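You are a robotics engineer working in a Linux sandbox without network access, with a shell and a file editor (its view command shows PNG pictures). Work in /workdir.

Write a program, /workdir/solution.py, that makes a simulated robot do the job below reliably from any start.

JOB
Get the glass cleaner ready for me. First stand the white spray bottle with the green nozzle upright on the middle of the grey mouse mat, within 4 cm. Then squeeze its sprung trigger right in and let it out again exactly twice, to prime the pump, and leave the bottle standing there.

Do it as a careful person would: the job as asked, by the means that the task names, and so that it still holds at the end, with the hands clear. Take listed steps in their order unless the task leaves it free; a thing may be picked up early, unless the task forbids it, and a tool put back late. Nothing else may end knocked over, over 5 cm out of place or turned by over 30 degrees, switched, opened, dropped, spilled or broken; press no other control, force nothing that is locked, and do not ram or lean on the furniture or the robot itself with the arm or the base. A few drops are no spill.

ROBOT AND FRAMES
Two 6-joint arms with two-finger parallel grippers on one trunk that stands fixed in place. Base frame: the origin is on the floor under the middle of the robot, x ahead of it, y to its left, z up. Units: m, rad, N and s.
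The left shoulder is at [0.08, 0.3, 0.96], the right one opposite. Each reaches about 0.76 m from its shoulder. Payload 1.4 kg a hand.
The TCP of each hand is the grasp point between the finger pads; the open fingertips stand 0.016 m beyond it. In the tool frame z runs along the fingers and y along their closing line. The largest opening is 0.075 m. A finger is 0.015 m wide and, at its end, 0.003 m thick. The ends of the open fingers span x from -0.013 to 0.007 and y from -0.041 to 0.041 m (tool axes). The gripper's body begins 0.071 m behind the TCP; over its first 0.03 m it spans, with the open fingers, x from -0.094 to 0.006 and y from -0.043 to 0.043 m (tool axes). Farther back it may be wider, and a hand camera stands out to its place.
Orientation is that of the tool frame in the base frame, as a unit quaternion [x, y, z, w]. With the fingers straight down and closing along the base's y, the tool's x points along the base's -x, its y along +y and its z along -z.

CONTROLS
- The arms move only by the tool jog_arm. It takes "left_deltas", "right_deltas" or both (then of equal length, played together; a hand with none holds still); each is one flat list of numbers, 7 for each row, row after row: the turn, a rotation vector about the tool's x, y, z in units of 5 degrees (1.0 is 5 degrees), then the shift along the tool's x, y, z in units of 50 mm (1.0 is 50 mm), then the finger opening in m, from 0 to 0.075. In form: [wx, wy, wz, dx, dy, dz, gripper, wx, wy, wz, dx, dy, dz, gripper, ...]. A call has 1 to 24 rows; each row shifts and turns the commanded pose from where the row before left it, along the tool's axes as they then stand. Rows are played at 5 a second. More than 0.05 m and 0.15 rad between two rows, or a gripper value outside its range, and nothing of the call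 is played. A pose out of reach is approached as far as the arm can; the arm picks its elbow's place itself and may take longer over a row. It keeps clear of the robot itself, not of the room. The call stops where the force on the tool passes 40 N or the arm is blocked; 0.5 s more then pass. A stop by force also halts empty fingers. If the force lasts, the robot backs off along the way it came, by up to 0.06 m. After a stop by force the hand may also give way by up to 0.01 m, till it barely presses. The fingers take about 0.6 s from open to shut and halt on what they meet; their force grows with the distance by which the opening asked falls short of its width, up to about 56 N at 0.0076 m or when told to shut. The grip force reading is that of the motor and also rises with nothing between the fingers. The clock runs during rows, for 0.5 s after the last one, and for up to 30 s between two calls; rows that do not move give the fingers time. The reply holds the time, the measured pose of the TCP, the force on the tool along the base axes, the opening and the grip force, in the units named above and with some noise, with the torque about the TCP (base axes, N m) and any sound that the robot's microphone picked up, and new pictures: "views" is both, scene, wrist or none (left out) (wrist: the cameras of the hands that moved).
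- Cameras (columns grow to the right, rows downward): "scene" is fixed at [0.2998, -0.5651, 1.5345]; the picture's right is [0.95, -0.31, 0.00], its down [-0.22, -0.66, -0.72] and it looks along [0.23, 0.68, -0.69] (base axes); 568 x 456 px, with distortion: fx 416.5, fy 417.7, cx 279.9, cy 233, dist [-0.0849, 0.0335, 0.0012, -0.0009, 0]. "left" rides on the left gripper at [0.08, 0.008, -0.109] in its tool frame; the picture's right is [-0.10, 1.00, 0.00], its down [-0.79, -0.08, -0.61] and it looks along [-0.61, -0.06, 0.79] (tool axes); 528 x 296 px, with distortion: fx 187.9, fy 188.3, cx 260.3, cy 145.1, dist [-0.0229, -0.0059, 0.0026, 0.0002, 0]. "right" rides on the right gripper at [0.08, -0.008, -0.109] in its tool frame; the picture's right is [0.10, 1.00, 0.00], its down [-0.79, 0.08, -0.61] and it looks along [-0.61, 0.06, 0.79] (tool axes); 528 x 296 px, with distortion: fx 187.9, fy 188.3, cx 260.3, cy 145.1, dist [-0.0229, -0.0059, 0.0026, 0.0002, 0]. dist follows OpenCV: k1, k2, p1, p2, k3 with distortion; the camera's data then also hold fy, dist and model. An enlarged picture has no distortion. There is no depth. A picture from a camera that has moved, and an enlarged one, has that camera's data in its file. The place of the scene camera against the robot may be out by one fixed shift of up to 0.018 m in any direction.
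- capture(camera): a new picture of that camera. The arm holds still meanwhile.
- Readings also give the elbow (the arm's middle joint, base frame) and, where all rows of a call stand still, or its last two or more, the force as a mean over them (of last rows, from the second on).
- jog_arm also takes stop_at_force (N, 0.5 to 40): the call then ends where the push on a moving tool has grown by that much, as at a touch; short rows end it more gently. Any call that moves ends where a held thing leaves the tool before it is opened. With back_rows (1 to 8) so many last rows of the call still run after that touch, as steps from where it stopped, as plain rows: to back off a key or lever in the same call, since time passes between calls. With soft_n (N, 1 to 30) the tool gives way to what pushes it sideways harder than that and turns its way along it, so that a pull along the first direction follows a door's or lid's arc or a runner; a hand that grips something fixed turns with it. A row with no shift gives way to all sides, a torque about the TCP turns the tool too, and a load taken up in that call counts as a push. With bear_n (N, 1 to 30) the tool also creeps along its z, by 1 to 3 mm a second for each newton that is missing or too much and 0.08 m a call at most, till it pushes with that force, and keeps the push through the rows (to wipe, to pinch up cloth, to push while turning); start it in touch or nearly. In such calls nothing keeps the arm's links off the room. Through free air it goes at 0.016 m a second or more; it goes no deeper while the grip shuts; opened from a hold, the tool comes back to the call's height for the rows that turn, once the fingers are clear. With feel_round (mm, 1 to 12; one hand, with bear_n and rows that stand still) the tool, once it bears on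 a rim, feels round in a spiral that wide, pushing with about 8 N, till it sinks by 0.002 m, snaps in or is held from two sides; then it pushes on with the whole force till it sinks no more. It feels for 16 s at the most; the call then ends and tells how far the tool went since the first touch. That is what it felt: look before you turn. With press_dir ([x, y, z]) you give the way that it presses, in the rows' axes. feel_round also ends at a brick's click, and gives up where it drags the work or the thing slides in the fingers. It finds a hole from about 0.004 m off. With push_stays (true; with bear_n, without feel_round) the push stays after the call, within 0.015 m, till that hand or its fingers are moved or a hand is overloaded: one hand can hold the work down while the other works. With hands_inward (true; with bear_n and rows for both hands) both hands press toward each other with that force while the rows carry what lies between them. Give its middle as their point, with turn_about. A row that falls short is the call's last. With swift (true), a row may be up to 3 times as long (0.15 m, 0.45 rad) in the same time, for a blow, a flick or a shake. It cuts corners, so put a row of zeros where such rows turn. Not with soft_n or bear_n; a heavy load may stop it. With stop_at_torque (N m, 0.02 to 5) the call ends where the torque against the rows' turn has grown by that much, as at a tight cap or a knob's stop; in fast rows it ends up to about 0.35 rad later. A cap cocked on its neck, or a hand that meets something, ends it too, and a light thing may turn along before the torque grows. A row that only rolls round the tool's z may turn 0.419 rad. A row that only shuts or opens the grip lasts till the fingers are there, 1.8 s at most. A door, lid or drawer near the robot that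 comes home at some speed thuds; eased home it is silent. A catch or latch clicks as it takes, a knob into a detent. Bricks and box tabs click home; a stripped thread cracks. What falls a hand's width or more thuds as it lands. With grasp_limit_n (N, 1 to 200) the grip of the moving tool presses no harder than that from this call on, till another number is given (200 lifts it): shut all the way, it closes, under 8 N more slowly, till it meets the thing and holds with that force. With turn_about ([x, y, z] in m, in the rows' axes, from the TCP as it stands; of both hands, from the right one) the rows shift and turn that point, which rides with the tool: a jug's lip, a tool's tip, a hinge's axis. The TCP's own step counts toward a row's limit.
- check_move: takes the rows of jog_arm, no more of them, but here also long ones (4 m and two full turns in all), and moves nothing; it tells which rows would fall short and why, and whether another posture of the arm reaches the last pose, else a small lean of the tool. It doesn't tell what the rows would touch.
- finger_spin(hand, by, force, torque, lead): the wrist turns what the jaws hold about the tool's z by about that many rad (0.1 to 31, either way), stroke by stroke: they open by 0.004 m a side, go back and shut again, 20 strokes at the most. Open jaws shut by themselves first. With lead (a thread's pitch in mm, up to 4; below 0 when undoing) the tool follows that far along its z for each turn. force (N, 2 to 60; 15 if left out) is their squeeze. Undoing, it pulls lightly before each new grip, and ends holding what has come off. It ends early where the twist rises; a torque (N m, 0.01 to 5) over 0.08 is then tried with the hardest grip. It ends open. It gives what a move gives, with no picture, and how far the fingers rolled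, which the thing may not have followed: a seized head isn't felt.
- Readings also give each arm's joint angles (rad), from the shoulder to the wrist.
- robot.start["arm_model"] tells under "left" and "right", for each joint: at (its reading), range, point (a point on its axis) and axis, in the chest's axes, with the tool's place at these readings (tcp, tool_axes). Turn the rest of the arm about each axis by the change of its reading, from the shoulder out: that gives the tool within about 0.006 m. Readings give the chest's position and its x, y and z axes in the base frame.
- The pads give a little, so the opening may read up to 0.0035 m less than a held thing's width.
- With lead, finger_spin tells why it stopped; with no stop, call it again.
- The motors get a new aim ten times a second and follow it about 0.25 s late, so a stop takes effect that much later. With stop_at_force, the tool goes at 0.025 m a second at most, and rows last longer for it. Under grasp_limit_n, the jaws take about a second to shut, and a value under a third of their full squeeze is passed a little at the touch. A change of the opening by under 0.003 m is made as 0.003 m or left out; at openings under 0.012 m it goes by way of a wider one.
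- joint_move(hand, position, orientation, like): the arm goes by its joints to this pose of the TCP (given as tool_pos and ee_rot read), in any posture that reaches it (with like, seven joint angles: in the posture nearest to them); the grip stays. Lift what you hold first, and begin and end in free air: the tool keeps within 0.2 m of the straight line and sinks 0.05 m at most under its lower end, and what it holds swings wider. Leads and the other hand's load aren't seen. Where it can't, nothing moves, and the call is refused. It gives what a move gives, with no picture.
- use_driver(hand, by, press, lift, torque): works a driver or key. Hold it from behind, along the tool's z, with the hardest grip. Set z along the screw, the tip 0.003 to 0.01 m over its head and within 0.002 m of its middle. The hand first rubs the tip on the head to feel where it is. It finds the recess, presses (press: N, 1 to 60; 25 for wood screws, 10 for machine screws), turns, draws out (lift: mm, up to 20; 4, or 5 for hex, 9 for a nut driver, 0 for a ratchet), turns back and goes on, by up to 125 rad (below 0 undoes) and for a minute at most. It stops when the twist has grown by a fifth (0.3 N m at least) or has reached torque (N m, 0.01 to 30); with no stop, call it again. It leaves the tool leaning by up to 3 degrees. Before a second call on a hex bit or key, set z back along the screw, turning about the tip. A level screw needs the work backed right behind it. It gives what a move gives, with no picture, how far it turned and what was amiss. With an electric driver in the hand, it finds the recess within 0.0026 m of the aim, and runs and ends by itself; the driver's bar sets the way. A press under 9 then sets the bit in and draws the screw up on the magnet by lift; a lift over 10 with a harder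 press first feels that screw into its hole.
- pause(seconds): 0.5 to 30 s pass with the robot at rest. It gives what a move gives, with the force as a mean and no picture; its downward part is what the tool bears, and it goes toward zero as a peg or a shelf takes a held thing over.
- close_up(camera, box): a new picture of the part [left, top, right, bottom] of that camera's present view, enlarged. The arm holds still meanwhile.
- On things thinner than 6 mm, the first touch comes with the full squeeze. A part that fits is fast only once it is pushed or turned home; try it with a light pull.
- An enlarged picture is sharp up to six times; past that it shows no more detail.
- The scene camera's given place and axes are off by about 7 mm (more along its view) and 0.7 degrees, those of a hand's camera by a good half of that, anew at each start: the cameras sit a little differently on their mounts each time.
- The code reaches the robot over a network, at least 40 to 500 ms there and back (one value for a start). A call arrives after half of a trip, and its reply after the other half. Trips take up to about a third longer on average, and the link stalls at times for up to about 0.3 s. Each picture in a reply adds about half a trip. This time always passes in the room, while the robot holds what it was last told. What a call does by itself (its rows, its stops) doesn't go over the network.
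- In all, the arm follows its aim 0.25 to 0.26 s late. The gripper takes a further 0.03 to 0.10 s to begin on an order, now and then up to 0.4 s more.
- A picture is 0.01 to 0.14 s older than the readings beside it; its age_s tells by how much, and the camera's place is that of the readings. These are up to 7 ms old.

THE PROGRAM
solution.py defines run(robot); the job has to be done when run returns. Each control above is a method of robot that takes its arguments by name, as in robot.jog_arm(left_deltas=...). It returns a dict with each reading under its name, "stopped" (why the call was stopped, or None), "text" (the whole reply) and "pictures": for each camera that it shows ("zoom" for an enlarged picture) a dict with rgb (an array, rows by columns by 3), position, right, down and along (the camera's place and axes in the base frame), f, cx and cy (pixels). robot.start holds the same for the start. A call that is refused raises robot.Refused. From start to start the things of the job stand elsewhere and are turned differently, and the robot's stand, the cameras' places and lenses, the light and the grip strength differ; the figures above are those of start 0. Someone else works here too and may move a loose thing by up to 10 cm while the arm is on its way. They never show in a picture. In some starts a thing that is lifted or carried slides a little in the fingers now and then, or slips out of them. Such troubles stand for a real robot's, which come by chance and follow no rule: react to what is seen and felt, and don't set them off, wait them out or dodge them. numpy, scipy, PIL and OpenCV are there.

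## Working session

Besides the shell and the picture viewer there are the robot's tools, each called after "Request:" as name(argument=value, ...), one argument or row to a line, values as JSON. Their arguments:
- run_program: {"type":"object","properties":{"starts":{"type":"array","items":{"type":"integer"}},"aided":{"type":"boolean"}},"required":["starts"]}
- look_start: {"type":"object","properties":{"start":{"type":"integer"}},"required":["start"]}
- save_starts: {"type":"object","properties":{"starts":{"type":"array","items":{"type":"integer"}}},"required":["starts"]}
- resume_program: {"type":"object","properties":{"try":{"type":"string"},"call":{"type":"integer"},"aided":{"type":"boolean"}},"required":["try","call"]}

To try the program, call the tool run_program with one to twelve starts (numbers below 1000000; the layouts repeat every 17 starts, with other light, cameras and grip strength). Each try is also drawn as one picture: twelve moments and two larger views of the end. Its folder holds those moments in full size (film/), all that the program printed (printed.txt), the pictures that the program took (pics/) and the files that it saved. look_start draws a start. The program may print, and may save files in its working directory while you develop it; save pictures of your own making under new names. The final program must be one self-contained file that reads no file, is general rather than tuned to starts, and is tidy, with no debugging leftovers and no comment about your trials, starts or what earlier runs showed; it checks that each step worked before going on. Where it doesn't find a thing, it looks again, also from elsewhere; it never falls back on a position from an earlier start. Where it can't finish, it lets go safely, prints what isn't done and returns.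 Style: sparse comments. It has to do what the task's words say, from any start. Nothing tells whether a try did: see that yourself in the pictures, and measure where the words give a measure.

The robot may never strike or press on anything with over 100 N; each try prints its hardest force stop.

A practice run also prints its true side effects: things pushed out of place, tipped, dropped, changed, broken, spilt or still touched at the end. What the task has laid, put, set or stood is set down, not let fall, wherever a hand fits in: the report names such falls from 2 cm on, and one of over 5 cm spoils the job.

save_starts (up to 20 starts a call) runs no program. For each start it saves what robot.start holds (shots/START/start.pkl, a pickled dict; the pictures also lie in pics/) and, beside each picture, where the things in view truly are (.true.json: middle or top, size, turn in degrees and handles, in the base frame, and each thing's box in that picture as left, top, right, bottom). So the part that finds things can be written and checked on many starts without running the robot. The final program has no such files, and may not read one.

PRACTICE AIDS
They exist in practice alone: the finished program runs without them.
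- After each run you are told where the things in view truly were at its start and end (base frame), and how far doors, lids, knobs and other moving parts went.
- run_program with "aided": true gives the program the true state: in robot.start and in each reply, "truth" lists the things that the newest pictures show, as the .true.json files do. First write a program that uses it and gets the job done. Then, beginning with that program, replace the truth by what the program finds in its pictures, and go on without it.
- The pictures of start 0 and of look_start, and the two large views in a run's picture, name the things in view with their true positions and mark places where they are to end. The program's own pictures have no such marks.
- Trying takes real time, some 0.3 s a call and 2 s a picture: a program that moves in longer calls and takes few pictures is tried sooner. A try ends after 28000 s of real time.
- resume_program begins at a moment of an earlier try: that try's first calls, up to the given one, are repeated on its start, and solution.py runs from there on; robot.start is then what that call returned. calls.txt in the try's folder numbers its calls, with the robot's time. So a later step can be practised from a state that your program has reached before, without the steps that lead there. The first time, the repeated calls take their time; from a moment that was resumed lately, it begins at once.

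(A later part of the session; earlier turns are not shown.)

```bash
cd /workdir && ls && ls runs/048_start68 runs/048_start68/pics | head -80 && cat runs/048_start68/spy.txt | head -120 && wc -l src/*.py
```

```text
build.sh
dev
pics
runs
shots
solution.py
src
start0
runs/048_start68:
calls.txt
film
film.png
log.pkl
pics
printed.txt
solution.py
spy.txt

runs/048_start68/pics:
000_left.json
000_left.png
000_right.json
000_right.png
000_scene.json
000_scene.png
005_scene.json
005_scene.png
006_zoom.json
006_zoom.png
010_zoom.json
010_zoom.png
014_scene.json
014_scene.png
018_zoom.json
018_zoom.png
022_scene.json
022_scene.png
026_zoom.json
026_zoom.png
030_scene.json
030_scene.png
034_zoom.json
034_zoom.png
038_scene.json
038_scene.png
042_zoom.json
042_zoom.png
046_scene.json
046_scene.png
047_zoom.json
047_zoom.png
051_zoom.json
051_zoom.png
054_zoom.json
054_zoom.png
056_zoom.json
056_zoom.png
058_zoom.json
058_zoom.png
059_scene.json
059_scene.png
061_zoom.json
061_zoom.png
064_zoom.json
064_zoom.png
066_zoom.json
066_zoom.png
072_scene.json
072_scene.png
076_zoom.json
076_zoom.png
078_zoom.json
078_zoom.png
080_zoom.json
080_zoom.png
083_zoom.json
083_zoom.png
084_scene.json
084_scene.png
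086_zoom.json
086_zoom.png
090_zoom.json
090_zoom.png
092_zoom.json
092_zoom.png
093_scene.json
093_scene.png
099_scene.json
#1 t5 l n22 p [ 280.8  610.8 1039.1] F [2.5 2.  1.1] w75.0/75 f0   
#2 t10 r n22 p [ 279.7 -612.2 1036.9] F [ 1.9 -0.9  0.1] w75.0/75 f0   
#3   true [736.  59. 935.] yaw -63.0 tilt 0 trig -0.0 mat [511. 288.]
  afar 0.81 [734.7  -4.1 803. ] -65
  mat 0.93 [515.2 217.4 802.8] 71
plan right grip 90 turn 10 from [734.7  -4.1 803. ] -65
#4   true [736.  59. 935.] yaw -63.0 tilt 0 trig -0.0 mat [511. 288.]
  fingers 1.00 [-1.7 -0.  -1.3]
#5 t18 r n24 p [ 591.4 -197.4  994.1] F [-4.2 -1.1  1.7] w56.0/56 f0   
#6 t20 r n8 p [584.3 -73.9 990.6] F [-4.  -2.   1.9] w56.0/56 f0   
#7   true [736.  59. 935.] yaw -63.0 tilt 0 trig -0.0 mat [511. 288.]
  near 0.81
  locate [735.2  64.  822.1] -64 hand [194.4 -63.3 168.5] yaw 88.0 pitch -5.0 roll -2.4 lean [-0.6 -1.8]
PRINT Setback: the bottle is out of this hand's reach
#8 t28 r n24 p [ 354.  -585.6 1036.6] F [ 5.  -2.3 -0.7] w56.0/56 f0   
#9 t30 r n7 p [ 283.9 -608.9 1041.8] F [ 2.2 -3.  -0.6] w56.0/56 f0   
#10   true [736.  59. 935.] yaw -63.0 tilt 0 trig -0.0 mat [511. 288.]
  afar 0.81 [734.7  -4.1 803. ] -66
  mat 1.10 [515.1 217.3 802.8] 71
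plan right grip 75 turn 40 from [734.7  -4.1 803. ] -66
#11 t38 r n24 p [ 592.1 -207.   995. ] F [-1.1 -0.3 -0.3] w56.0/56 f0   
#12 t41 r n10 p [573.1 -34.9 989.5] F [-3.5 -3.2  2.3] w56.0/56 f0   
#13   true [736.  59. 935.] yaw -63.0 tilt 0 trig -0.0 mat [511. 288.]
  near 0.84
  locate [736.8  64.2 817.6] -66 hand [177.3 -72.  171.9] yaw 74.8 pitch -3.5 roll -1.8 lean [ 0.3 -3.5]
PRINT Setback: the bottle is out of this hand's reach
#14 t48 r n24 p [ 398.2 -564.5 1031.3] F [ 4.5 -1.7 -1.3] w56.0/56 f0   
#15 t51 r n10 p [ 283.2 -612.1 1044.4] F [ 2.1 -2.3  0.3] w56.0/56 f0   
#16   true [736.  59. 935.] yaw -63.0 tilt 0 trig -0.0 mat [511. 288.]
  afar 0.81 [734.7  -4.1 803. ] -65
  mat 1.10 [515.2 217.4 802.8] 71
plan right grip 90 turn 30 from [734.7  -4.1 803. ] -65
#17 t59 r n24 p [ 590.8 -175.2  998. ] F [-4.6 -1.2 -0.8] w56.0/56 f0   
#18 t61 r n7 p [582.8 -72.2 993.9] F [-4.7 -2.9 -0.2] w56.0/56 f0   
#19   true [736.  59. 935.] yaw -63.0 tilt 0 trig -0.0 mat [511. 288.]
  near 0.82
  locate [735.6  64.9 820.2] -64 hand [195.5 -62.7 173.7] yaw 88.2 pitch -5.1 roll 1.1 lean [-0.4 -3.1]
PRINT Setback: the bottle is out of this hand's reach
#20 t68 r n24 p [ 355.2 -582.4 1034.3] F [ 1.6 -1.  -4.3] w56.0/56 f0   
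#21 t70 r n7 p [ 285.3 -610.6 1041.4] F [ 2.6 -2.2 -1. ] w56.0/56 f0   
#22   true [736.  59. 935.] yaw -63.0 tilt 0 trig -0.0 mat [511. 288.]
  afar 0.81 [734.7  -4.1 803. ] -65
  mat 1.10 [515.2 217.4 802.8] 71
plan right grip 70 turn 40 from [734.7  -4.1 803. ] -65
#23 t78 r n24 p [ 592.2 -218.3  995.6] F [-3.6 -1.5  0.8] w56.0/56 f0   
#24 t81 r n11 p [569.9 -19.5 989.4] F [-1.3 -2.3  1.8] w56.0/56 f0   
#25   true [736.  59. 935.] yaw -63.0 tilt 0 trig -0.0 mat [511. 288.]
  near 0.85
  locate [736.   63.8 816.9] -66 hand [171.8 -70.7 172.5] yaw 70.2 pitch -3.4 roll -0.6 lean [ 0.2 -4.1]
PRINT Setback: the bottle is out of this hand's reach
#26 t88 r n24 p [ 412.  -552.  1027.4] F [ 5.2 -1.2 -2.1] w56.0/56 f0   
#27 t91 r n11 p [ 282.3 -609.9 1043.2] F [ 2.4 -1.6  0.4] w56.0/56 f0   
#28   true [736.  59. 935.] yaw -63.0 tilt 0 trig -0.0 mat [511. 288.]
  afar 0.81 [734.7  -4.1 803. ] -65
  mat 1.10 [515.2 217.5 802.9] 71
plan right grip 90 turn 30 from [734.7  -4.1 803. ] -65
#29 t99 r n24 p [ 594.  -176.1  997.4] F [-5.6 -2.4  1.2] w56.0/56 f0   
#30 t101 r n7 p [588.2 -74.  994.6] F [-3.4 -2.   1.6] w56.0/56 f0   
#31   true [736.  59. 935.] yaw -63.0 tilt 0 trig -0.0 mat [511. 288.]
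  near 0.82
  locate [735.8  65.4 817. ] -64 hand [191.6 -67.3 177.6] yaw 88.4 pitch -4.5 roll 1.1 lean [ 0.4 -3.7]
PRINT Setback: the bottle is out of this hand's reach
#32 t110 r n24 p [ 366.4 -575.6 1035.3] F [ 2.2 -1.3  1.4] w56.0/56 f0   
#33 t112 r n8 p [ 282.  -609.3 1045.4] F [ 3.7 -1.4 -1.1] w56.0/56 f0   
#34   true [736.  59. 935.] yaw -63.0 tilt 0 trig -0.0 mat [511. 288.]
  afar 0.81 [734.7  -4.1 803. ] -65
  mat 1.10 [515.2 217.4 802.8] 71
plan left grip 45 turn 30 from [734.7  -4.1 803. ] -65
#35   true [736.  59. 935.] yaw -63.0 tilt 0 trig -0.0 mat [511. 288.]
  fingers 0.94 [-1.2 -2.1  1.9]
#36 t121 l n24 p [589.8 203.9 995.4] F [-7.   1.6  1.7] w56.0/56 f0   
#37 t124 l n9 p [582.5  59.6 985.5] F [-5.2  2.1  1. ] w56.0/56 f0   
#38   true [736.  59. 935.] yaw -63.0 tilt 0 trig -0.0 mat [511. 288.]
  near 0.75
  locate [726.1  56.3 824. ] -63 hand [136.2 -45.6 161.5] yaw 43.0 pitch -1.3 roll -0.1 lean [ 3. -1.]
#39 t129 l n9 p [ 625.6   86.  1009. ] F [-4.3  1.7  0.3] w56.0/56 f0   
#40   true [736.  59. 935.] yaw -63.0 tilt 0 trig -0.0 mat [511. 288.]
  track 0.79 hand [105.1  -6.5 186.4] yaw 44.7 pitch -3.4 roll -0.8
  locate [727.4  59.9 823.3] -63 hand [104.9  -6.4 185.7] yaw 44.7 pitch -3.8 roll -0.5 lean [ 3.6 -1.5]
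#41 t133 l n10 p [ 680.5   74.7 1007.4] F [-6.   2.3  1.2] w56.0/56 f0   
#42   true [736.  59. 935.] yaw -63.0 tilt 0 trig -0.0 mat [511. 288.]
  track 0.83 hand [ 48.3  -0.2 183.9] yaw 45.5 pitch -3.9 roll -0.4
  locate [726.6  60.4 823.6] -63 hand [ 48.3  -0.2 183.8] yaw 45.5 pitch -4.0 roll -0.3 lean [ 3.7 -1.6]
#43 t135 l n8 p [ 723.3   61.7 1006. ] F [-7.1  1.9  1.2] w56.0/56 f0   
#44   true [736.  59. 935.] yaw -63.0 tilt 0 trig -0.0 mat [511. 288.]
  track 0.71 hand [  3.4   0.8 181.7] yaw 45.3 pitch -3.9 roll -0.4
  locate [726.3  59.9 824.3] -63 hand [  3.4   0.8 181.7] yaw 45.3 pitch -4.0 roll -0.3 lean [ 3.9 -1.8]
#45   true [736.  59. 935.] yaw -63.0 tilt 0 trig -0.0 mat [511. 288.]
  afar 0.78 [734.4  -4.5 803. ] -66
  mat 0.70 [518.9 226.2 802.9] 70
  way [-211.1  157.5   -0. ]
plan left grip 45 turn 30 from [726.3  59.9 824.3] -63
#46 t139 l n2 p [ 723.5   60.5 1004.8] F [-6.6  1.9 -0.1] w30.5/0 f56   
#47   true [736.  58. 935.] yaw -62.0 tilt 1 trig -0.0 mat [511. 288.]
  slid 0.68 hand [  2.9  -0.1 179.9] yaw 41.3 pitch -4.5 roll -1.3
  held foot [725.2  61.7 824.9] tilt [ 0.3 -0.7] off [0. 0. 0.]
#48 t146 l n21 p [ 729.1   65.9 1001.8] F [-7.   0.2 -0.1] w30.5/0 f56   
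#49   true [739.  65. 936.] yaw -99.0 tilt 1 trig -0.0 mat [511. 288.]
  slid 0.78 hand [  2.5  -0.  180.3] yaw 42.1 pitch -4.4 roll -1.3
  held foot [732.9  69.  821.5] tilt [-0.7 -1.6] off [-4.6 -3.8  3. ]
#50 t149 l n3 p [ 731.6   69.4 1001.7] F [ 4.1 -1.1 -0.3] w30.5/0 f56   
#51   true [740.  67. 935.] yaw -99.0 tilt 1 trig -0.0 mat [511. 288.]
  slid 0.77 hand [  2.6  -0.  180.3] yaw 42.0 pitch -4.4 roll -1.3
  held foot [733.8  70.4 821.4] tilt [-0.2 -1. ] off [-0.1  1.7  0.1]
#52 t153 l n5 p [ 732.3   71.3 1000.4] F [-0.6  0.9  0.9] w38.7/39 f0   
#53 t157 l n17 p [676.9 156.2 990.6] F [ 8.5 -0.6 -2.1] w38.7/39 f0   
  glide to [ 673.6  156.5 1004.4] pitch -3
#54 t163 l n24 p [ 315.6  607.4 1043.9] F [ 3.4  2.5 -1.6] w38.7/39 f0   
#55 t164 l n4 p [ 279.   613.2 1045.2] F [ 2.3  1.9 -1. ] w38.7/39 f0   
#56   true [740.  69. 935.] yaw -99.0 tilt 0 trig -0.0 mat [511. 288.]
  afar 0.79 [739.7   6.1 803. ] -101
  mat 1.10 [515.2 217.3 802.8] 71
plan left grip 90 turn 20 from [739.7   6.1 803. ] -101
#57 t172 l n24 p [ 592.9  216.2 1002. ] F [-2.6  0.4  4.1] w55.8/56 f0   
#58 t174 l n10 p [580.6  40.4 990.8] F [-3.1  3.6  0.8] w55.8/56 f0   
#59   true [740.  69. 935.] yaw -99.0 tilt 0 trig -0.0 mat [511. 288.]
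  near 0.77
  locate [733.6  67.5 820.7] -99 hand [145.9 -53.6 170.1] yaw 89.3 pitch -3.6 roll 0.1 lean [ 4.6 -1.4]
#60 t179 l n10 p [ 631.8   81.6 1007. ] F [-5.1  1.6  1. ] w55.8/56 f0   
#61   true [740.  69. 935.] yaw -99.0 tilt 0 trig -0.0 mat [511. 288.]
   67 src/00_head.py
   89 src/10_view.py
  262 src/20_bottle.py
   67 src/25_mat.py
   56 src/30_fingers.py
  275 src/40_hand.py
  297 src/50_job.py
 1113 total
```

```bash
cd /workdir && cat src/00_head.py src/10_view.py src/25_mat.py
```

```text
"""Stand the spray bottle on the mouse mat and prime its pump with two squeezes."""
import re
from itertools import product

import cv2
import numpy as np
from scipy.spatial import ConvexHull
from scipy.spatial.transform import Rotation

MM = 0.001
DEG = np.pi / 180
DESK = 0.80
MAT_SIZE = np.array([0.23, 0.19])
MAT_TOP = DESK + 0.003
OPEN = 0.075
UP = np.array([0.0, 0.0, 1.0])


class Trouble(Exception):
    """A step did not work."""


# ---------------------------------------------------------------- geometry

def rot(vector):
    return cv2.Rodrigues(np.asarray(vector, float))[0]


def rotvec(R):
    return Rotation.from_matrix(R).as_rotvec()


def frame(R=np.eye(3), p=(0, 0, 0)):
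    T = np.eye(4)
    T[:3, :3], T[:3, 3] = R, p
    return T


def inverse(T):
    return frame(T[:3, :3].T, -T[:3, :3].T @ T[:3, 3])


def apply(T, points):
    return np.asarray(points) @ T[:3, :3].T + T[:3, 3]


def shifted(T, offset):
    return frame(T[:3, :3], T[:3, 3] + offset)


def unit(v):
    return v / (np.linalg.norm(v, axis=-1, keepdims=True) + 1e-12)


def wrap(angle):
    return (angle + np.pi) % (2 * np.pi) - np.pi


def heading(v):
    return np.arctan2(v[1], v[0])


def gap(a, b):
    """The distance between two poses, seen from above."""
    return float(np.linalg.norm((a - b)[:2, 3]))


# ---------------------------------------------------------------- pictures

def camera_pose(picture):
    axes = np.array([picture["right"], picture["down"], picture["along"]]).T
    return frame(Rotation.from_matrix(axes).as_matrix(), picture["position"])


class View:
    """A picture without distortion, with the camera's pose."""

    def __init__(self, picture, pose=None):
        self.f = np.array([picture["f"], picture.get("fy", picture["f"])], float)
        self.centre = np.array([picture["cx"], picture["cy"]], float)
        self.pose = camera_pose(picture) if pose is None else pose
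        self.eye = self.pose[:3, 3]
        rgb = np.asarray(picture["rgb"], np.uint8)
        if picture.get("dist") is not None:
            K = np.array([[self.f[0], 0, self.centre[0]], [0, self.f[1], self.centre[1]], [0, 0, 1]])
            rgb = cv2.undistort(rgb, K, np.asarray(picture["dist"], float))
        self.size = np.array(rgb.shape[1::-1])
        self.rgb = cv2.GaussianBlur(rgb.astype(np.float32), (0, 0), 0.7)
        r, g, b = cv2.split(np.log(self.rgb + 10))
        green = [g - (1 - k) * r - k * b for k in (0.22, 0.42)]
        green = np.minimum(*(x - np.median(x) for x in green))
        self.teal = np.clip((green - 0.04) / 0.12, 0, 1) * (self.rgb[..., 0] < 225)

    def project(self, points):
        local = apply(inverse(self.pose), points)
        return self.centre + self.f * local[..., :2] / np.maximum(local[..., 2:], 1e-3)

    def rays(self, pixels):
        flat = (np.asarray(pixels, float) - self.centre) / self.f
        return unit(np.concatenate([flat, np.ones_like(flat[..., :1])], -1) @ self.pose[:3, :3].T)

    def scale(self, point):
        """Pixels per metre at a point."""
        return self.f[0] / max(apply(inverse(self.pose), point)[2], 0.02)

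    def shows(self, pixels):
        return np.all((pixels > 2) & (pixels < self.size - 3), axis=-1)


def sample(image, pixels):
    return cv2.remap(image, pixels.astype(np.float32), None, cv2.INTER_LINEAR, borderMode=cv2.BORDER_REPLICATE)


def find_edges(view, pixels, normals, teal_side, reach):
    """Offset along each normal to the best edge, and how clear that edge is (0 to 1)."""
    steps = np.arange(-reach - 3, reach + 4)
    line = pixels[:, None] + steps[:, None] * normals[:, None]
    colour, teal = sample(view.rgb, line), sample(view.teal, line)
    change = np.linalg.norm(colour[:, 4:-2] - colour[:, 2:-4], axis=-1)
    contrast = change / (colour[:, 3:-3].mean(-1) + 25)
    fall = np.clip((teal[:, :-6] - teal[:, 6:]) * teal_side[:, None], 0, 1)
    strength = np.tanh(contrast * 5) * np.where(teal_side[:, None] != 0, 0.7 + 0.3 * fall, 1)
    padded = np.pad(change, ((0, 0), (1, 1)), constant_values=np.inf)
    peak = (change >= padded[:, :-2]) & (change > padded[:, 2:])
    score = strength * peak * np.exp(-0.7 * (steps[3:-3] / reach) ** 2)
    rows, best = np.arange(len(pixels)), np.clip(score.argmax(1), 1, 2 * reach - 1)
    a, b, c = (change[rows, best + k] for k in (-1, 0, 1))
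    fine = np.clip(0.5 * (c - a) / np.maximum(2 * b - a - c, 1e-3), -0.5, 0.5)
    return best - reach + fine, (strength * peak)[rows, best]


def fit_edges(view, outline, pose, prior, about, spread, reaches):
    """Move a model until its outline lies on the picture's edges; returns the pose and the share that fits."""
    share = 0.0
    for reach in reaches:
        points, normals, teal_side, weight = outline(pose)
        if len(points) < 12:
            return pose, 0.0
        pixels = view.project(apply(pose, points))
        offsets, clarity = find_edges(view, pixels, normals, teal_side, reach)
        targets = pixels + offsets[:, None] * normals
        for _ in range(4):
            world, pivot = apply(pose, points), apply(pose, about)
            pixels = view.project(world)
            miss = ((targets - pixels) * normals).sum(1)
            slope = np.stack([((view.project(world + 1e-5 * e) - pixels) * normals).sum(1) for e in np.eye(3)], 1) / 1e-5
            J = np.hstack([slope, np.cross(world - pivot, slope)])
            w = 0.3 * weight * clarity / (1 + (miss / (0.25 * reach)) ** 2) / max(1.0, 0.1 * reach) ** 2
            drift = np.r_[apply(prior, about) - pivot, rotvec(prior[:3, :3] @ pose[:3, :3].T)]
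            step = np.linalg.solve((J.T * w) @ J + np.diag(spread ** -2.0), (J.T * w) @ miss + drift / spread ** 2)
            R = rot(step[3:]) @ pose[:3, :3]
            pose = frame(R, pivot + step[:3] - R @ about)
        share = np.average(clarity / (1 + (miss / 1.5) ** 4), weights=weight)
    return pose, share


# ---------------------------------------------------------------- the mat

def bottle_mask(view, bottle):
    """The pixels that the bottle hides."""
    mask = np.zeros(view.size[::-1], np.float32)
    for part in BOTTLE if bottle is not None else []:
        cv2.fillConvexPoly(mask, cv2.convexHull(view.project(apply(bottle, part.points)).astype(np.int32)), 1)
    return cv2.dilate(mask, np.ones((7, 7)))


def mat_edges(view, pose, hidden):
    """Points along the mat's straight edges, with their normals in the picture."""
    corners = np.c_[np.array([(1, 1), (-1, 1), (-1, -1), (1, -1), (1, 1)]) * MAT_SIZE / 2, np.zeros(5)]
    t = np.linspace(0.08, 0.92, 30)[:, None]
    points = np.vstack([a + t * (b - a) for a, b in zip(corners, corners[1:])])
    pixels = view.project(apply(pose, points))
    along = np.repeat(unit(pixels[29::30] - pixels[::30]), 30, axis=0)
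    keep = view.shows(pixels) & (apply(inverse(view.pose) @ pose, points)[:, 2] > 0.02)
    keep &= sample(hidden, pixels[None])[0] < 0.5
    return points[keep], along[keep, ::-1] * [1, -1], np.zeros(keep.sum()), np.ones(keep.sum())


def mat_guesses(view, hidden, last):
    """Marks and poses of the mat-sized rectangles that are plain, grey and edged, best first."""
    cell = 5 * MM
    ticks = np.arange(-120, 121) * cell
    grid = np.stack([*np.meshgrid(ticks, ticks), np.zeros((len(ticks),) * 2)], -1)
    shade = np.log(view.rgb + 15) @ np.float32([[0.33, -2.0, -1.5], [0.33, 0, 3.0], [0.33, 2.0, -1.5]])
    length, width = np.round(MAT_SIZE / cell / 2).astype(int)
    guesses = []
    for yaw in np.arange(0, 180, 4) * DEG:
        plane = frame(rot([0, 0, yaw]), [0.52, 0.1, MAT_TOP])
        world = apply(plane, grid)
        pixels = view.project(world)
        shown = view.shows(pixels) & ((world - view.eye) @ view.pose[:3, 2] > 0.02)
        middle = (np.abs(world[..., 0] - 0.52) < 0.24) & (np.abs(world[..., 1] - 0.1) < 0.42)
        if not (shown & middle).any():
            continue
        top = sample(shade, pixels)
        across, down = (np.linalg.norm(np.roll(top, 1, k) - np.roll(top, -1, k), axis=-1) for k in (1, 0))
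        bluer = top[..., 1] - np.median(top[shown & middle, 1])
        plain = shown * np.clip(bluer / 0.15, 0, 1) / (1 + (np.hypot(across, down) / 0.12) ** 4) * (top[..., 0] > 3.9)
        ends, sides = (shown * np.tanh(np.maximum(s * (across - down), 0) / 0.15) for s in (1, -1))
        behind = sample(hidden, pixels) > 0.5
        plain[behind], ends[behind], sides[behind] = 0.7, 0.5, 0.5
        ends, sides = cv2.blur(ends, (1, 2 * width - 5)), cv2.blur(sides, (2 * length - 5, 1))
        edged = sum(np.roll(ends, s * length, 1) + np.roll(sides, s * width, 0) for s in (1, -1)) / 4
        marks = middle * edged * cv2.blur(plain, (2 * length - 3, 2 * width - 3))
        if last is not None:
            marks *= 1 + 0.4 * (np.linalg.norm(world - last[:3, 3], axis=-1) < 0.012)
        at = np.unravel_index(marks.argmax(), marks.shape)
        guesses.append((np.sqrt(max(marks[at], 0)), frame(plane[:3, :3], world[at])))
    return sorted(guesses, key=lambda g: -g[0])


def mat_in(view, bottle=None, last=None):
    """The mat's pose and a mark from 0 to about 1; the place where it was last seen needs less proof."""
    hidden = bottle_mask(view, bottle)
    guesses = mat_guesses(view, hidden, last)
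    if not guesses:
        return None, 0.0
    mark, guess = guesses[0]
    reaches = [max(3, int(r * MM * view.scale(guess[:3, 3]))) for r in (10, 8, 6, 5)]
    spread = np.array([0.02, 0.02, 0.001, 0.3 * DEG, 0.3 * DEG, 0.2])
    return fit_edges(view, lambda T: mat_edges(view, T, hidden), guess, guess, np.zeros(3), spread, reaches)[0], mark
```

```bash
cd /workdir && cat src/50_job.py
```

```text
# ---------------------------------------------------------------- the job

NECK_HEIGHT = 0.185
NECK_OPENING = 0.056
LOOSE = 0.039
DOUBT = 0.13
PARKING = np.array([55, 35, 70]) * DEG
SWEEP = np.array([15, 30, 45]) * DEG
TWISTS = np.array([40, 30, 20]) * DEG
SECURE = 58 * DEG
AWKWARD = 3.5


def neck_grip(angle):
    """The hand's pose on the neck, in the bottle's frame; from behind it stays lower, under the head's tail."""
    behind = abs(np.cos(angle))
    return drawn_back(frame(level(angle, -4 * DEG), [0, 0, NECK_HEIGHT - 0.003 * behind]), 0.002 + 0.003 * behind)


def neck_cost(angle):
    """Grips from the side are best: there the head comes to rest on the fingers if the bottle slides."""
    return np.interp(abs(angle) / DEG, [20, 40, 60, 65, 75, 85, 90, 100], [5, 2.4, 2.4, 0.7, 0.25, 0.03, 0, 0.2])


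def has_slid(grip):
    return grip[2, 3] > NECK_HEIGHT + 0.009 or grip[2, 2] > np.sin(12 * DEG)


def trigger_grip(side):
    """The hand's pose with one finger behind the collar and one before the trigger."""
    return drawn_back(frame(level(side * np.pi / 2, -5 * DEG), [0.015, 0, 0.196]), 0.002)


class Job:
    """Places on the desk are compared within one camera's view; self.bottle is the pose that the hands go by."""

    def __init__(self, robot):
        self.robot = robot
        self.hands = [Hand(robot, side) for side in ("left", "right")]
        self.bottle = self.camera = self.seen = self.mat = None
        self.busy = self.held = None
        self.opening = OPEN
        self.lifted = self.placed = False
        self.squeezes = self.vain_surveys = 0

    def scene(self):
        return View(self.robot.capture(camera="scene")["pictures"]["scene"])

    def viewpoints(self):
        for yaw in PARKING:
            for hand in self.hands:
                hand.park(self.bottle, yaw)
            yield "scene", self.scene()
        for hand in self.hands:
            for yaw in SWEEP:
                yield hand.side, hand.look_round(self.bottle, yaw)
            hand.park(self.bottle, PARKING[0])

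    def survey(self):
        """Find the bottle and the mat in one view, with the arms out of the way."""
        for camera, view in self.viewpoints():
            bottle, mark = bottle_from_afar(view)
            if 0.4 < mark < 0.75:
                picture = zoom_on(self.robot, camera, view, apply(bottle, 0.7 * COLLAR), 0.19)
                bottle, mark = bottle_from_afar(View(picture, view.pose))
            if mark > 0.75 or mark > 0.65 and (self.bottle is None or gap(bottle, self.bottle) < 0.2):
                self.bottle = bottle
                mat, mark = mat_in(view, bottle, self.mat)
                if mark > 0.68:
                    self.camera, self.seen, self.mat, self.vain_surveys = camera, bottle, mat, 0
                    return
        self.vain_surveys += 1
        raise Trouble("the standing bottle or the mat is not to be seen")

    def way_left(self):
        """The shift from the bottle to the mat's middle, seen anew as far as the arm does not hide them."""
        if self.camera == "scene":
            view = self.scene()
            bottle, mark = bottle_from_afar(view)
            if mark > 0.68 and gap(bottle, self.bottle) < 0.06:
                self.seen = bottle
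            elif gap(self.seen, self.bottle) > 0.045:
                self.seen = self.bottle
            mat, mark = mat_in(view, self.seen, self.mat)
            if mark > 0.78:
                self.mat = mat
        return (self.mat - self.seen)[:3, 3] * [1, 1, 0]

    def squeeze_plan(self, bottle):
        plans = [(hand.effort(bottle @ trigger_grip(side)), hand, side) for hand in self.hands for side in (1, -1)]
        return min(plans, key=lambda plan: plan[0])

    def twists(self, hand, angle):
        """The turns on the spot after which this hand could take the bottle more from the side."""
        return [t for t in -np.sign(angle) * TWISTS if hand.reaches(self.bottle @ neck_grip(angle + t))]

    def carry_plan(self, hands, angles):
        """The hand, its grip's angle and the bottle's turn that suit the lifting and the squeezing best."""
        middle, yaw, turns = self.mat[:3, 3], heading(self.bottle[:, 0]), np.arange(-80, 81, 10) * DEG
        later = [min(max(self.squeeze_plan(standing(middle, yaw + turn + slip))[0] for slip in (-0.15, 0.15)), 10)
                 for turn in turns]
        plans = []
        for hand, angle in product(hands, angles):
            grip = neck_grip(angle)
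            cost = neck_cost(angle) + (hand.effort(self.bottle @ grip) if hand is not self.busy else 0)
            if cost < np.inf:
                if abs(angle) < SECURE and not (self.placed or self.twists(hand, angle)):
                    cost += 3
                plans += [(cost + hand.effort(standing(middle, yaw + turn) @ grip) + rest + 0.2 * turn ** 2,
                           hand, angle, turn) for turn, rest in zip(turns, later)]
        cost, *plan = min(plans, key=lambda plan: plan[0], default=(np.inf,))
        if cost == np.inf:
            raise Trouble("the bottle or the mat is out of reach")
        return plan

    def in_place(self, hand, grip, tolerance):
        miss = inverse(self.bottle @ grip) @ hand.pose
        return np.abs(miss[:3, 3] * [0.75, 1, 0.75]).max() < tolerance and np.linalg.norm(rotvec(miss[:3, :3])) < 6 * DEG

    def relocate(self, hand):
        """Look at the bottle again. If it has left its place, find it first, so that the retreat keeps clear of it."""
        before, lost = self.bottle, None
        try:
            self.bottle = hand.locate(before)
        except Trouble as trouble:
            self.bottle, lost = hand.locate(before, DOUBT), trouble
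        if gap(before, self.bottle) > 0.025:
            hand.misses.clear()
            raise Trouble("the bottle has moved")
        if lost:
            raise lost

    def settle(self, hand, grip, tolerance, speed=0.06):
        """Advance by sight till the hand has this pose against the bottle."""
        for slack in (1, 1, 1.5, 2):
            hand.advance(self.bottle @ grip, speed)
            self.relocate(hand)
            if self.in_place(hand, grip, slack * tolerance):
                return
        raise Trouble("the hand does not get into place")

    def close_in(self, hand, grip):
        """Take up the joints' slack with the fingertips still clear of the bottle, then go in."""
        self.settle(hand, drawn_back(grip, 0.045), 0.004)
        self.settle(hand, grip, 0.0035)

    def reach(self, hand, grips, opening):
        """Bring the fingers round the bottle in stages, in the first of the grips that proves to be within reach."""
        for other in self.hands:
            if other is not hand:
                other.park(self.bottle, PARKING[0])
        hand.calibrate()
        hand.opening = opening
        goal = self.bottle @ grips[0]
        hand.misses.append(heading(goal[:, 2]))
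        standoff = min(STANDOFFS, key=lambda d: max(hand.strain(drawn_back(goal, d)), 0.9))
        hand.travel(drawn_back(goal, standoff), self.bottle)
        hand.calibrate()
        if not hand.calibrated:
            raise Trouble(f"the {hand.side} camera does not make out its fingers")
        self.bottle = hand.locate(self.bottle, DOUBT)
        grip = next((g for g in grips if hand.reaches(self.bottle @ g)), None)
        if grip is None:
            raise Trouble("the bottle is out of this hand's reach")
        self.busy = hand
        self.settle(hand, drawn_back(grip, 0.1), 0.012, 0.1)
        self.close_in(hand, grip)
        hand.misses.pop()

    def stand_up(self, hand):
        """Take the weight off the arm, and bring the bottle upright over its base as far as the wrist allows."""
        self.lifted = False
        for relieved in (False, True, True, True, True):
            self.held = hand.check_hold(self.held)
            bottle = hand.pose @ self.held
            self.bottle = standing(bottle[:3, 3], heading(bottle[:, 0]))
            if relieved and (bottle[2, 2] > np.cos(2 * DEG) or hand.cocked(hand.aim) > 0.88):
                return
            goal = self.bottle @ inverse(self.held)
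            hand.aim_at(hand.aim @ inverse(hand.pose) @ goal if relieved else goal)

    def let_go(self):
        """Loosen the grip, come down from under the head if that rests on the fingers, and draw back."""
        hand = self.busy
        if hand is None:
            return
        if self.lifted and hand.holds:
            self.stand_up(hand)
        carried, self.held, self.lifted = hand.holds, None, False
        if hand.opening < self.opening:
            hand.grip(*np.linspace(max(hand.width - 0.004, 0), self.opening, 5))
        neck = apply(self.bottle, NECK_HEIGHT * UP)
        for _ in range(3):
            if carried and hand.pose[2, 3] > neck[2] + 0.008:
                hand.glide(neck - 0.006 * unit(hand.pose[:3, 2] * [1, 1, 0]))
        room = (self.bottle - hand.pose)[:3, 3] @ unit(hand.pose[:3, 2] * [1, 1, 0])
        hand.glide(drawn_back(hand.pose, np.clip(0.105 - room, 0.02, 0.15))[:3, 3] + 0.004 * UP)
        self.busy = None

    def turn_round(self, hand, turn):
        """Turn the gripped bottle where it stands."""
        grip = inverse(self.bottle) @ hand.pose
        hand.go(lambda t: self.bottle @ frame(rot(t * turn * UP)) @ grip, 0.08)
        self.stand_up(hand)

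    def carry(self, hand, way, turn):
        for lift in (0.045, 0.025, 0.025):
            start = hand.pose @ self.held
            end = standing(start[:3, 3] + way, heading(start[:, 0]) + turn)
            self.lifted = True
            hand.hop(end @ inverse(self.held), lift)
            self.stand_up(hand)
            self.seen = shifted(self.bottle, (self.seen - start)[:3, 3])
            way, turn = self.way_left(), 0.0
            if np.linalg.norm(way) < 0.013 or has_slid(inverse(self.held)):
                return

    def place(self):
        hand, angle, _ = self.carry_plan(self.hands, np.arange(-100, 101, 5) * DEG)
        self.opening = LOOSE
        self.reach(hand, [neck_grip(part * angle) for part in (1, 0.92, 0.84, 0.76)], NECK_OPENING)
        way, grip = self.way_left(), inverse(self.bottle) @ hand.pose
        angle = heading(grip[:, 2])
        _, _, turn = self.carry_plan([hand], [angle])
        twists = [turn] if self.placed else self.twists(hand, angle)
        self.held = inverse(grip)
        hand.grip(0.0, 0.0)
        hand.aim = hand.pose
        self.held = hand.check_hold(self.held)
        if abs(angle) < SECURE and twists:
            self.turn_round(hand, twists[0])
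        else:
            self.carry(hand, way, turn)
        self.let_go()

    def squeeze(self, hand):
        """Press the trigger to its stop and let it out. The hand follows, so that the rear finger stays by the collar."""
        start, inward = hand.pose, -self.bottle[:3, 0]
        path = [shifted(start, d * inward) for d in (0, 0.002, 0.004) + (0.0055,) * 6]
        hand.grip(0.071, 0.067, 0.064)
        hand.play(path, [0.06, 0.056, 0.052, 0.048, 0.044, 0.04, 0.04, 0.04])
        pressed = 0.043 < hand.width < 0.055
        self.squeezes += pressed
        hand.play(path[::-1], [0.044, 0.048, 0.052, 0.056, 0.06, 0.066, OPEN, OPEN])
        if not pressed:
            raise Trouble("the trigger did not go right in")

    def prime(self):
        _, hand, side = self.squeeze_plan(self.bottle)
        grip, self.opening = trigger_grip(side), OPEN
        self.reach(hand, [grip], OPEN)
        if np.linalg.norm(self.way_left()) > 0.036:
            raise Trouble("the bottle is no longer on the mat's middle")
        while self.squeezes < 2:
            if not self.in_place(hand, grip, 0.0035):
                self.close_in(hand, grip)
            self.squeeze(hand)
            self.relocate(hand)
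        self.let_go()

    def step(self):
        """Look, and do what is next; True once all is done."""
        self.let_go()
        self.placed = False
        self.survey()
        self.placed = gap(self.seen, self.mat) < (0.03 if self.squeezes else 0.02)
        if self.placed and self.squeezes == 2:
            return True
        if self.placed and self.squeeze_plan(self.bottle)[0] < AWKWARD:
            self.prime()
        else:
            self.place()
        return False

    def give_up(self):
        try:
            self.let_go()
        except (Trouble, self.robot.Refused) as trouble:
            print(f"The hand could not draw back: {trouble}")
        if not self.placed:
            print("Not done: the bottle was not seen standing on the middle of the mat.")
        if self.squeezes < 2:
            print(f"Not done: the trigger was squeezed {self.squeezes} of 2 times.")


def run(robot):
    job = Job(robot)
    for _ in range(14):
        try:
            if job.step():
                print("Done: the bottle stands on the middle of the mat and its pump is primed.")
                return
        except (Trouble, robot.Refused) as trouble:
            print(f"Setback: {trouble}")
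            if job.vain_surveys == 3:
                break
    job.give_up()
```

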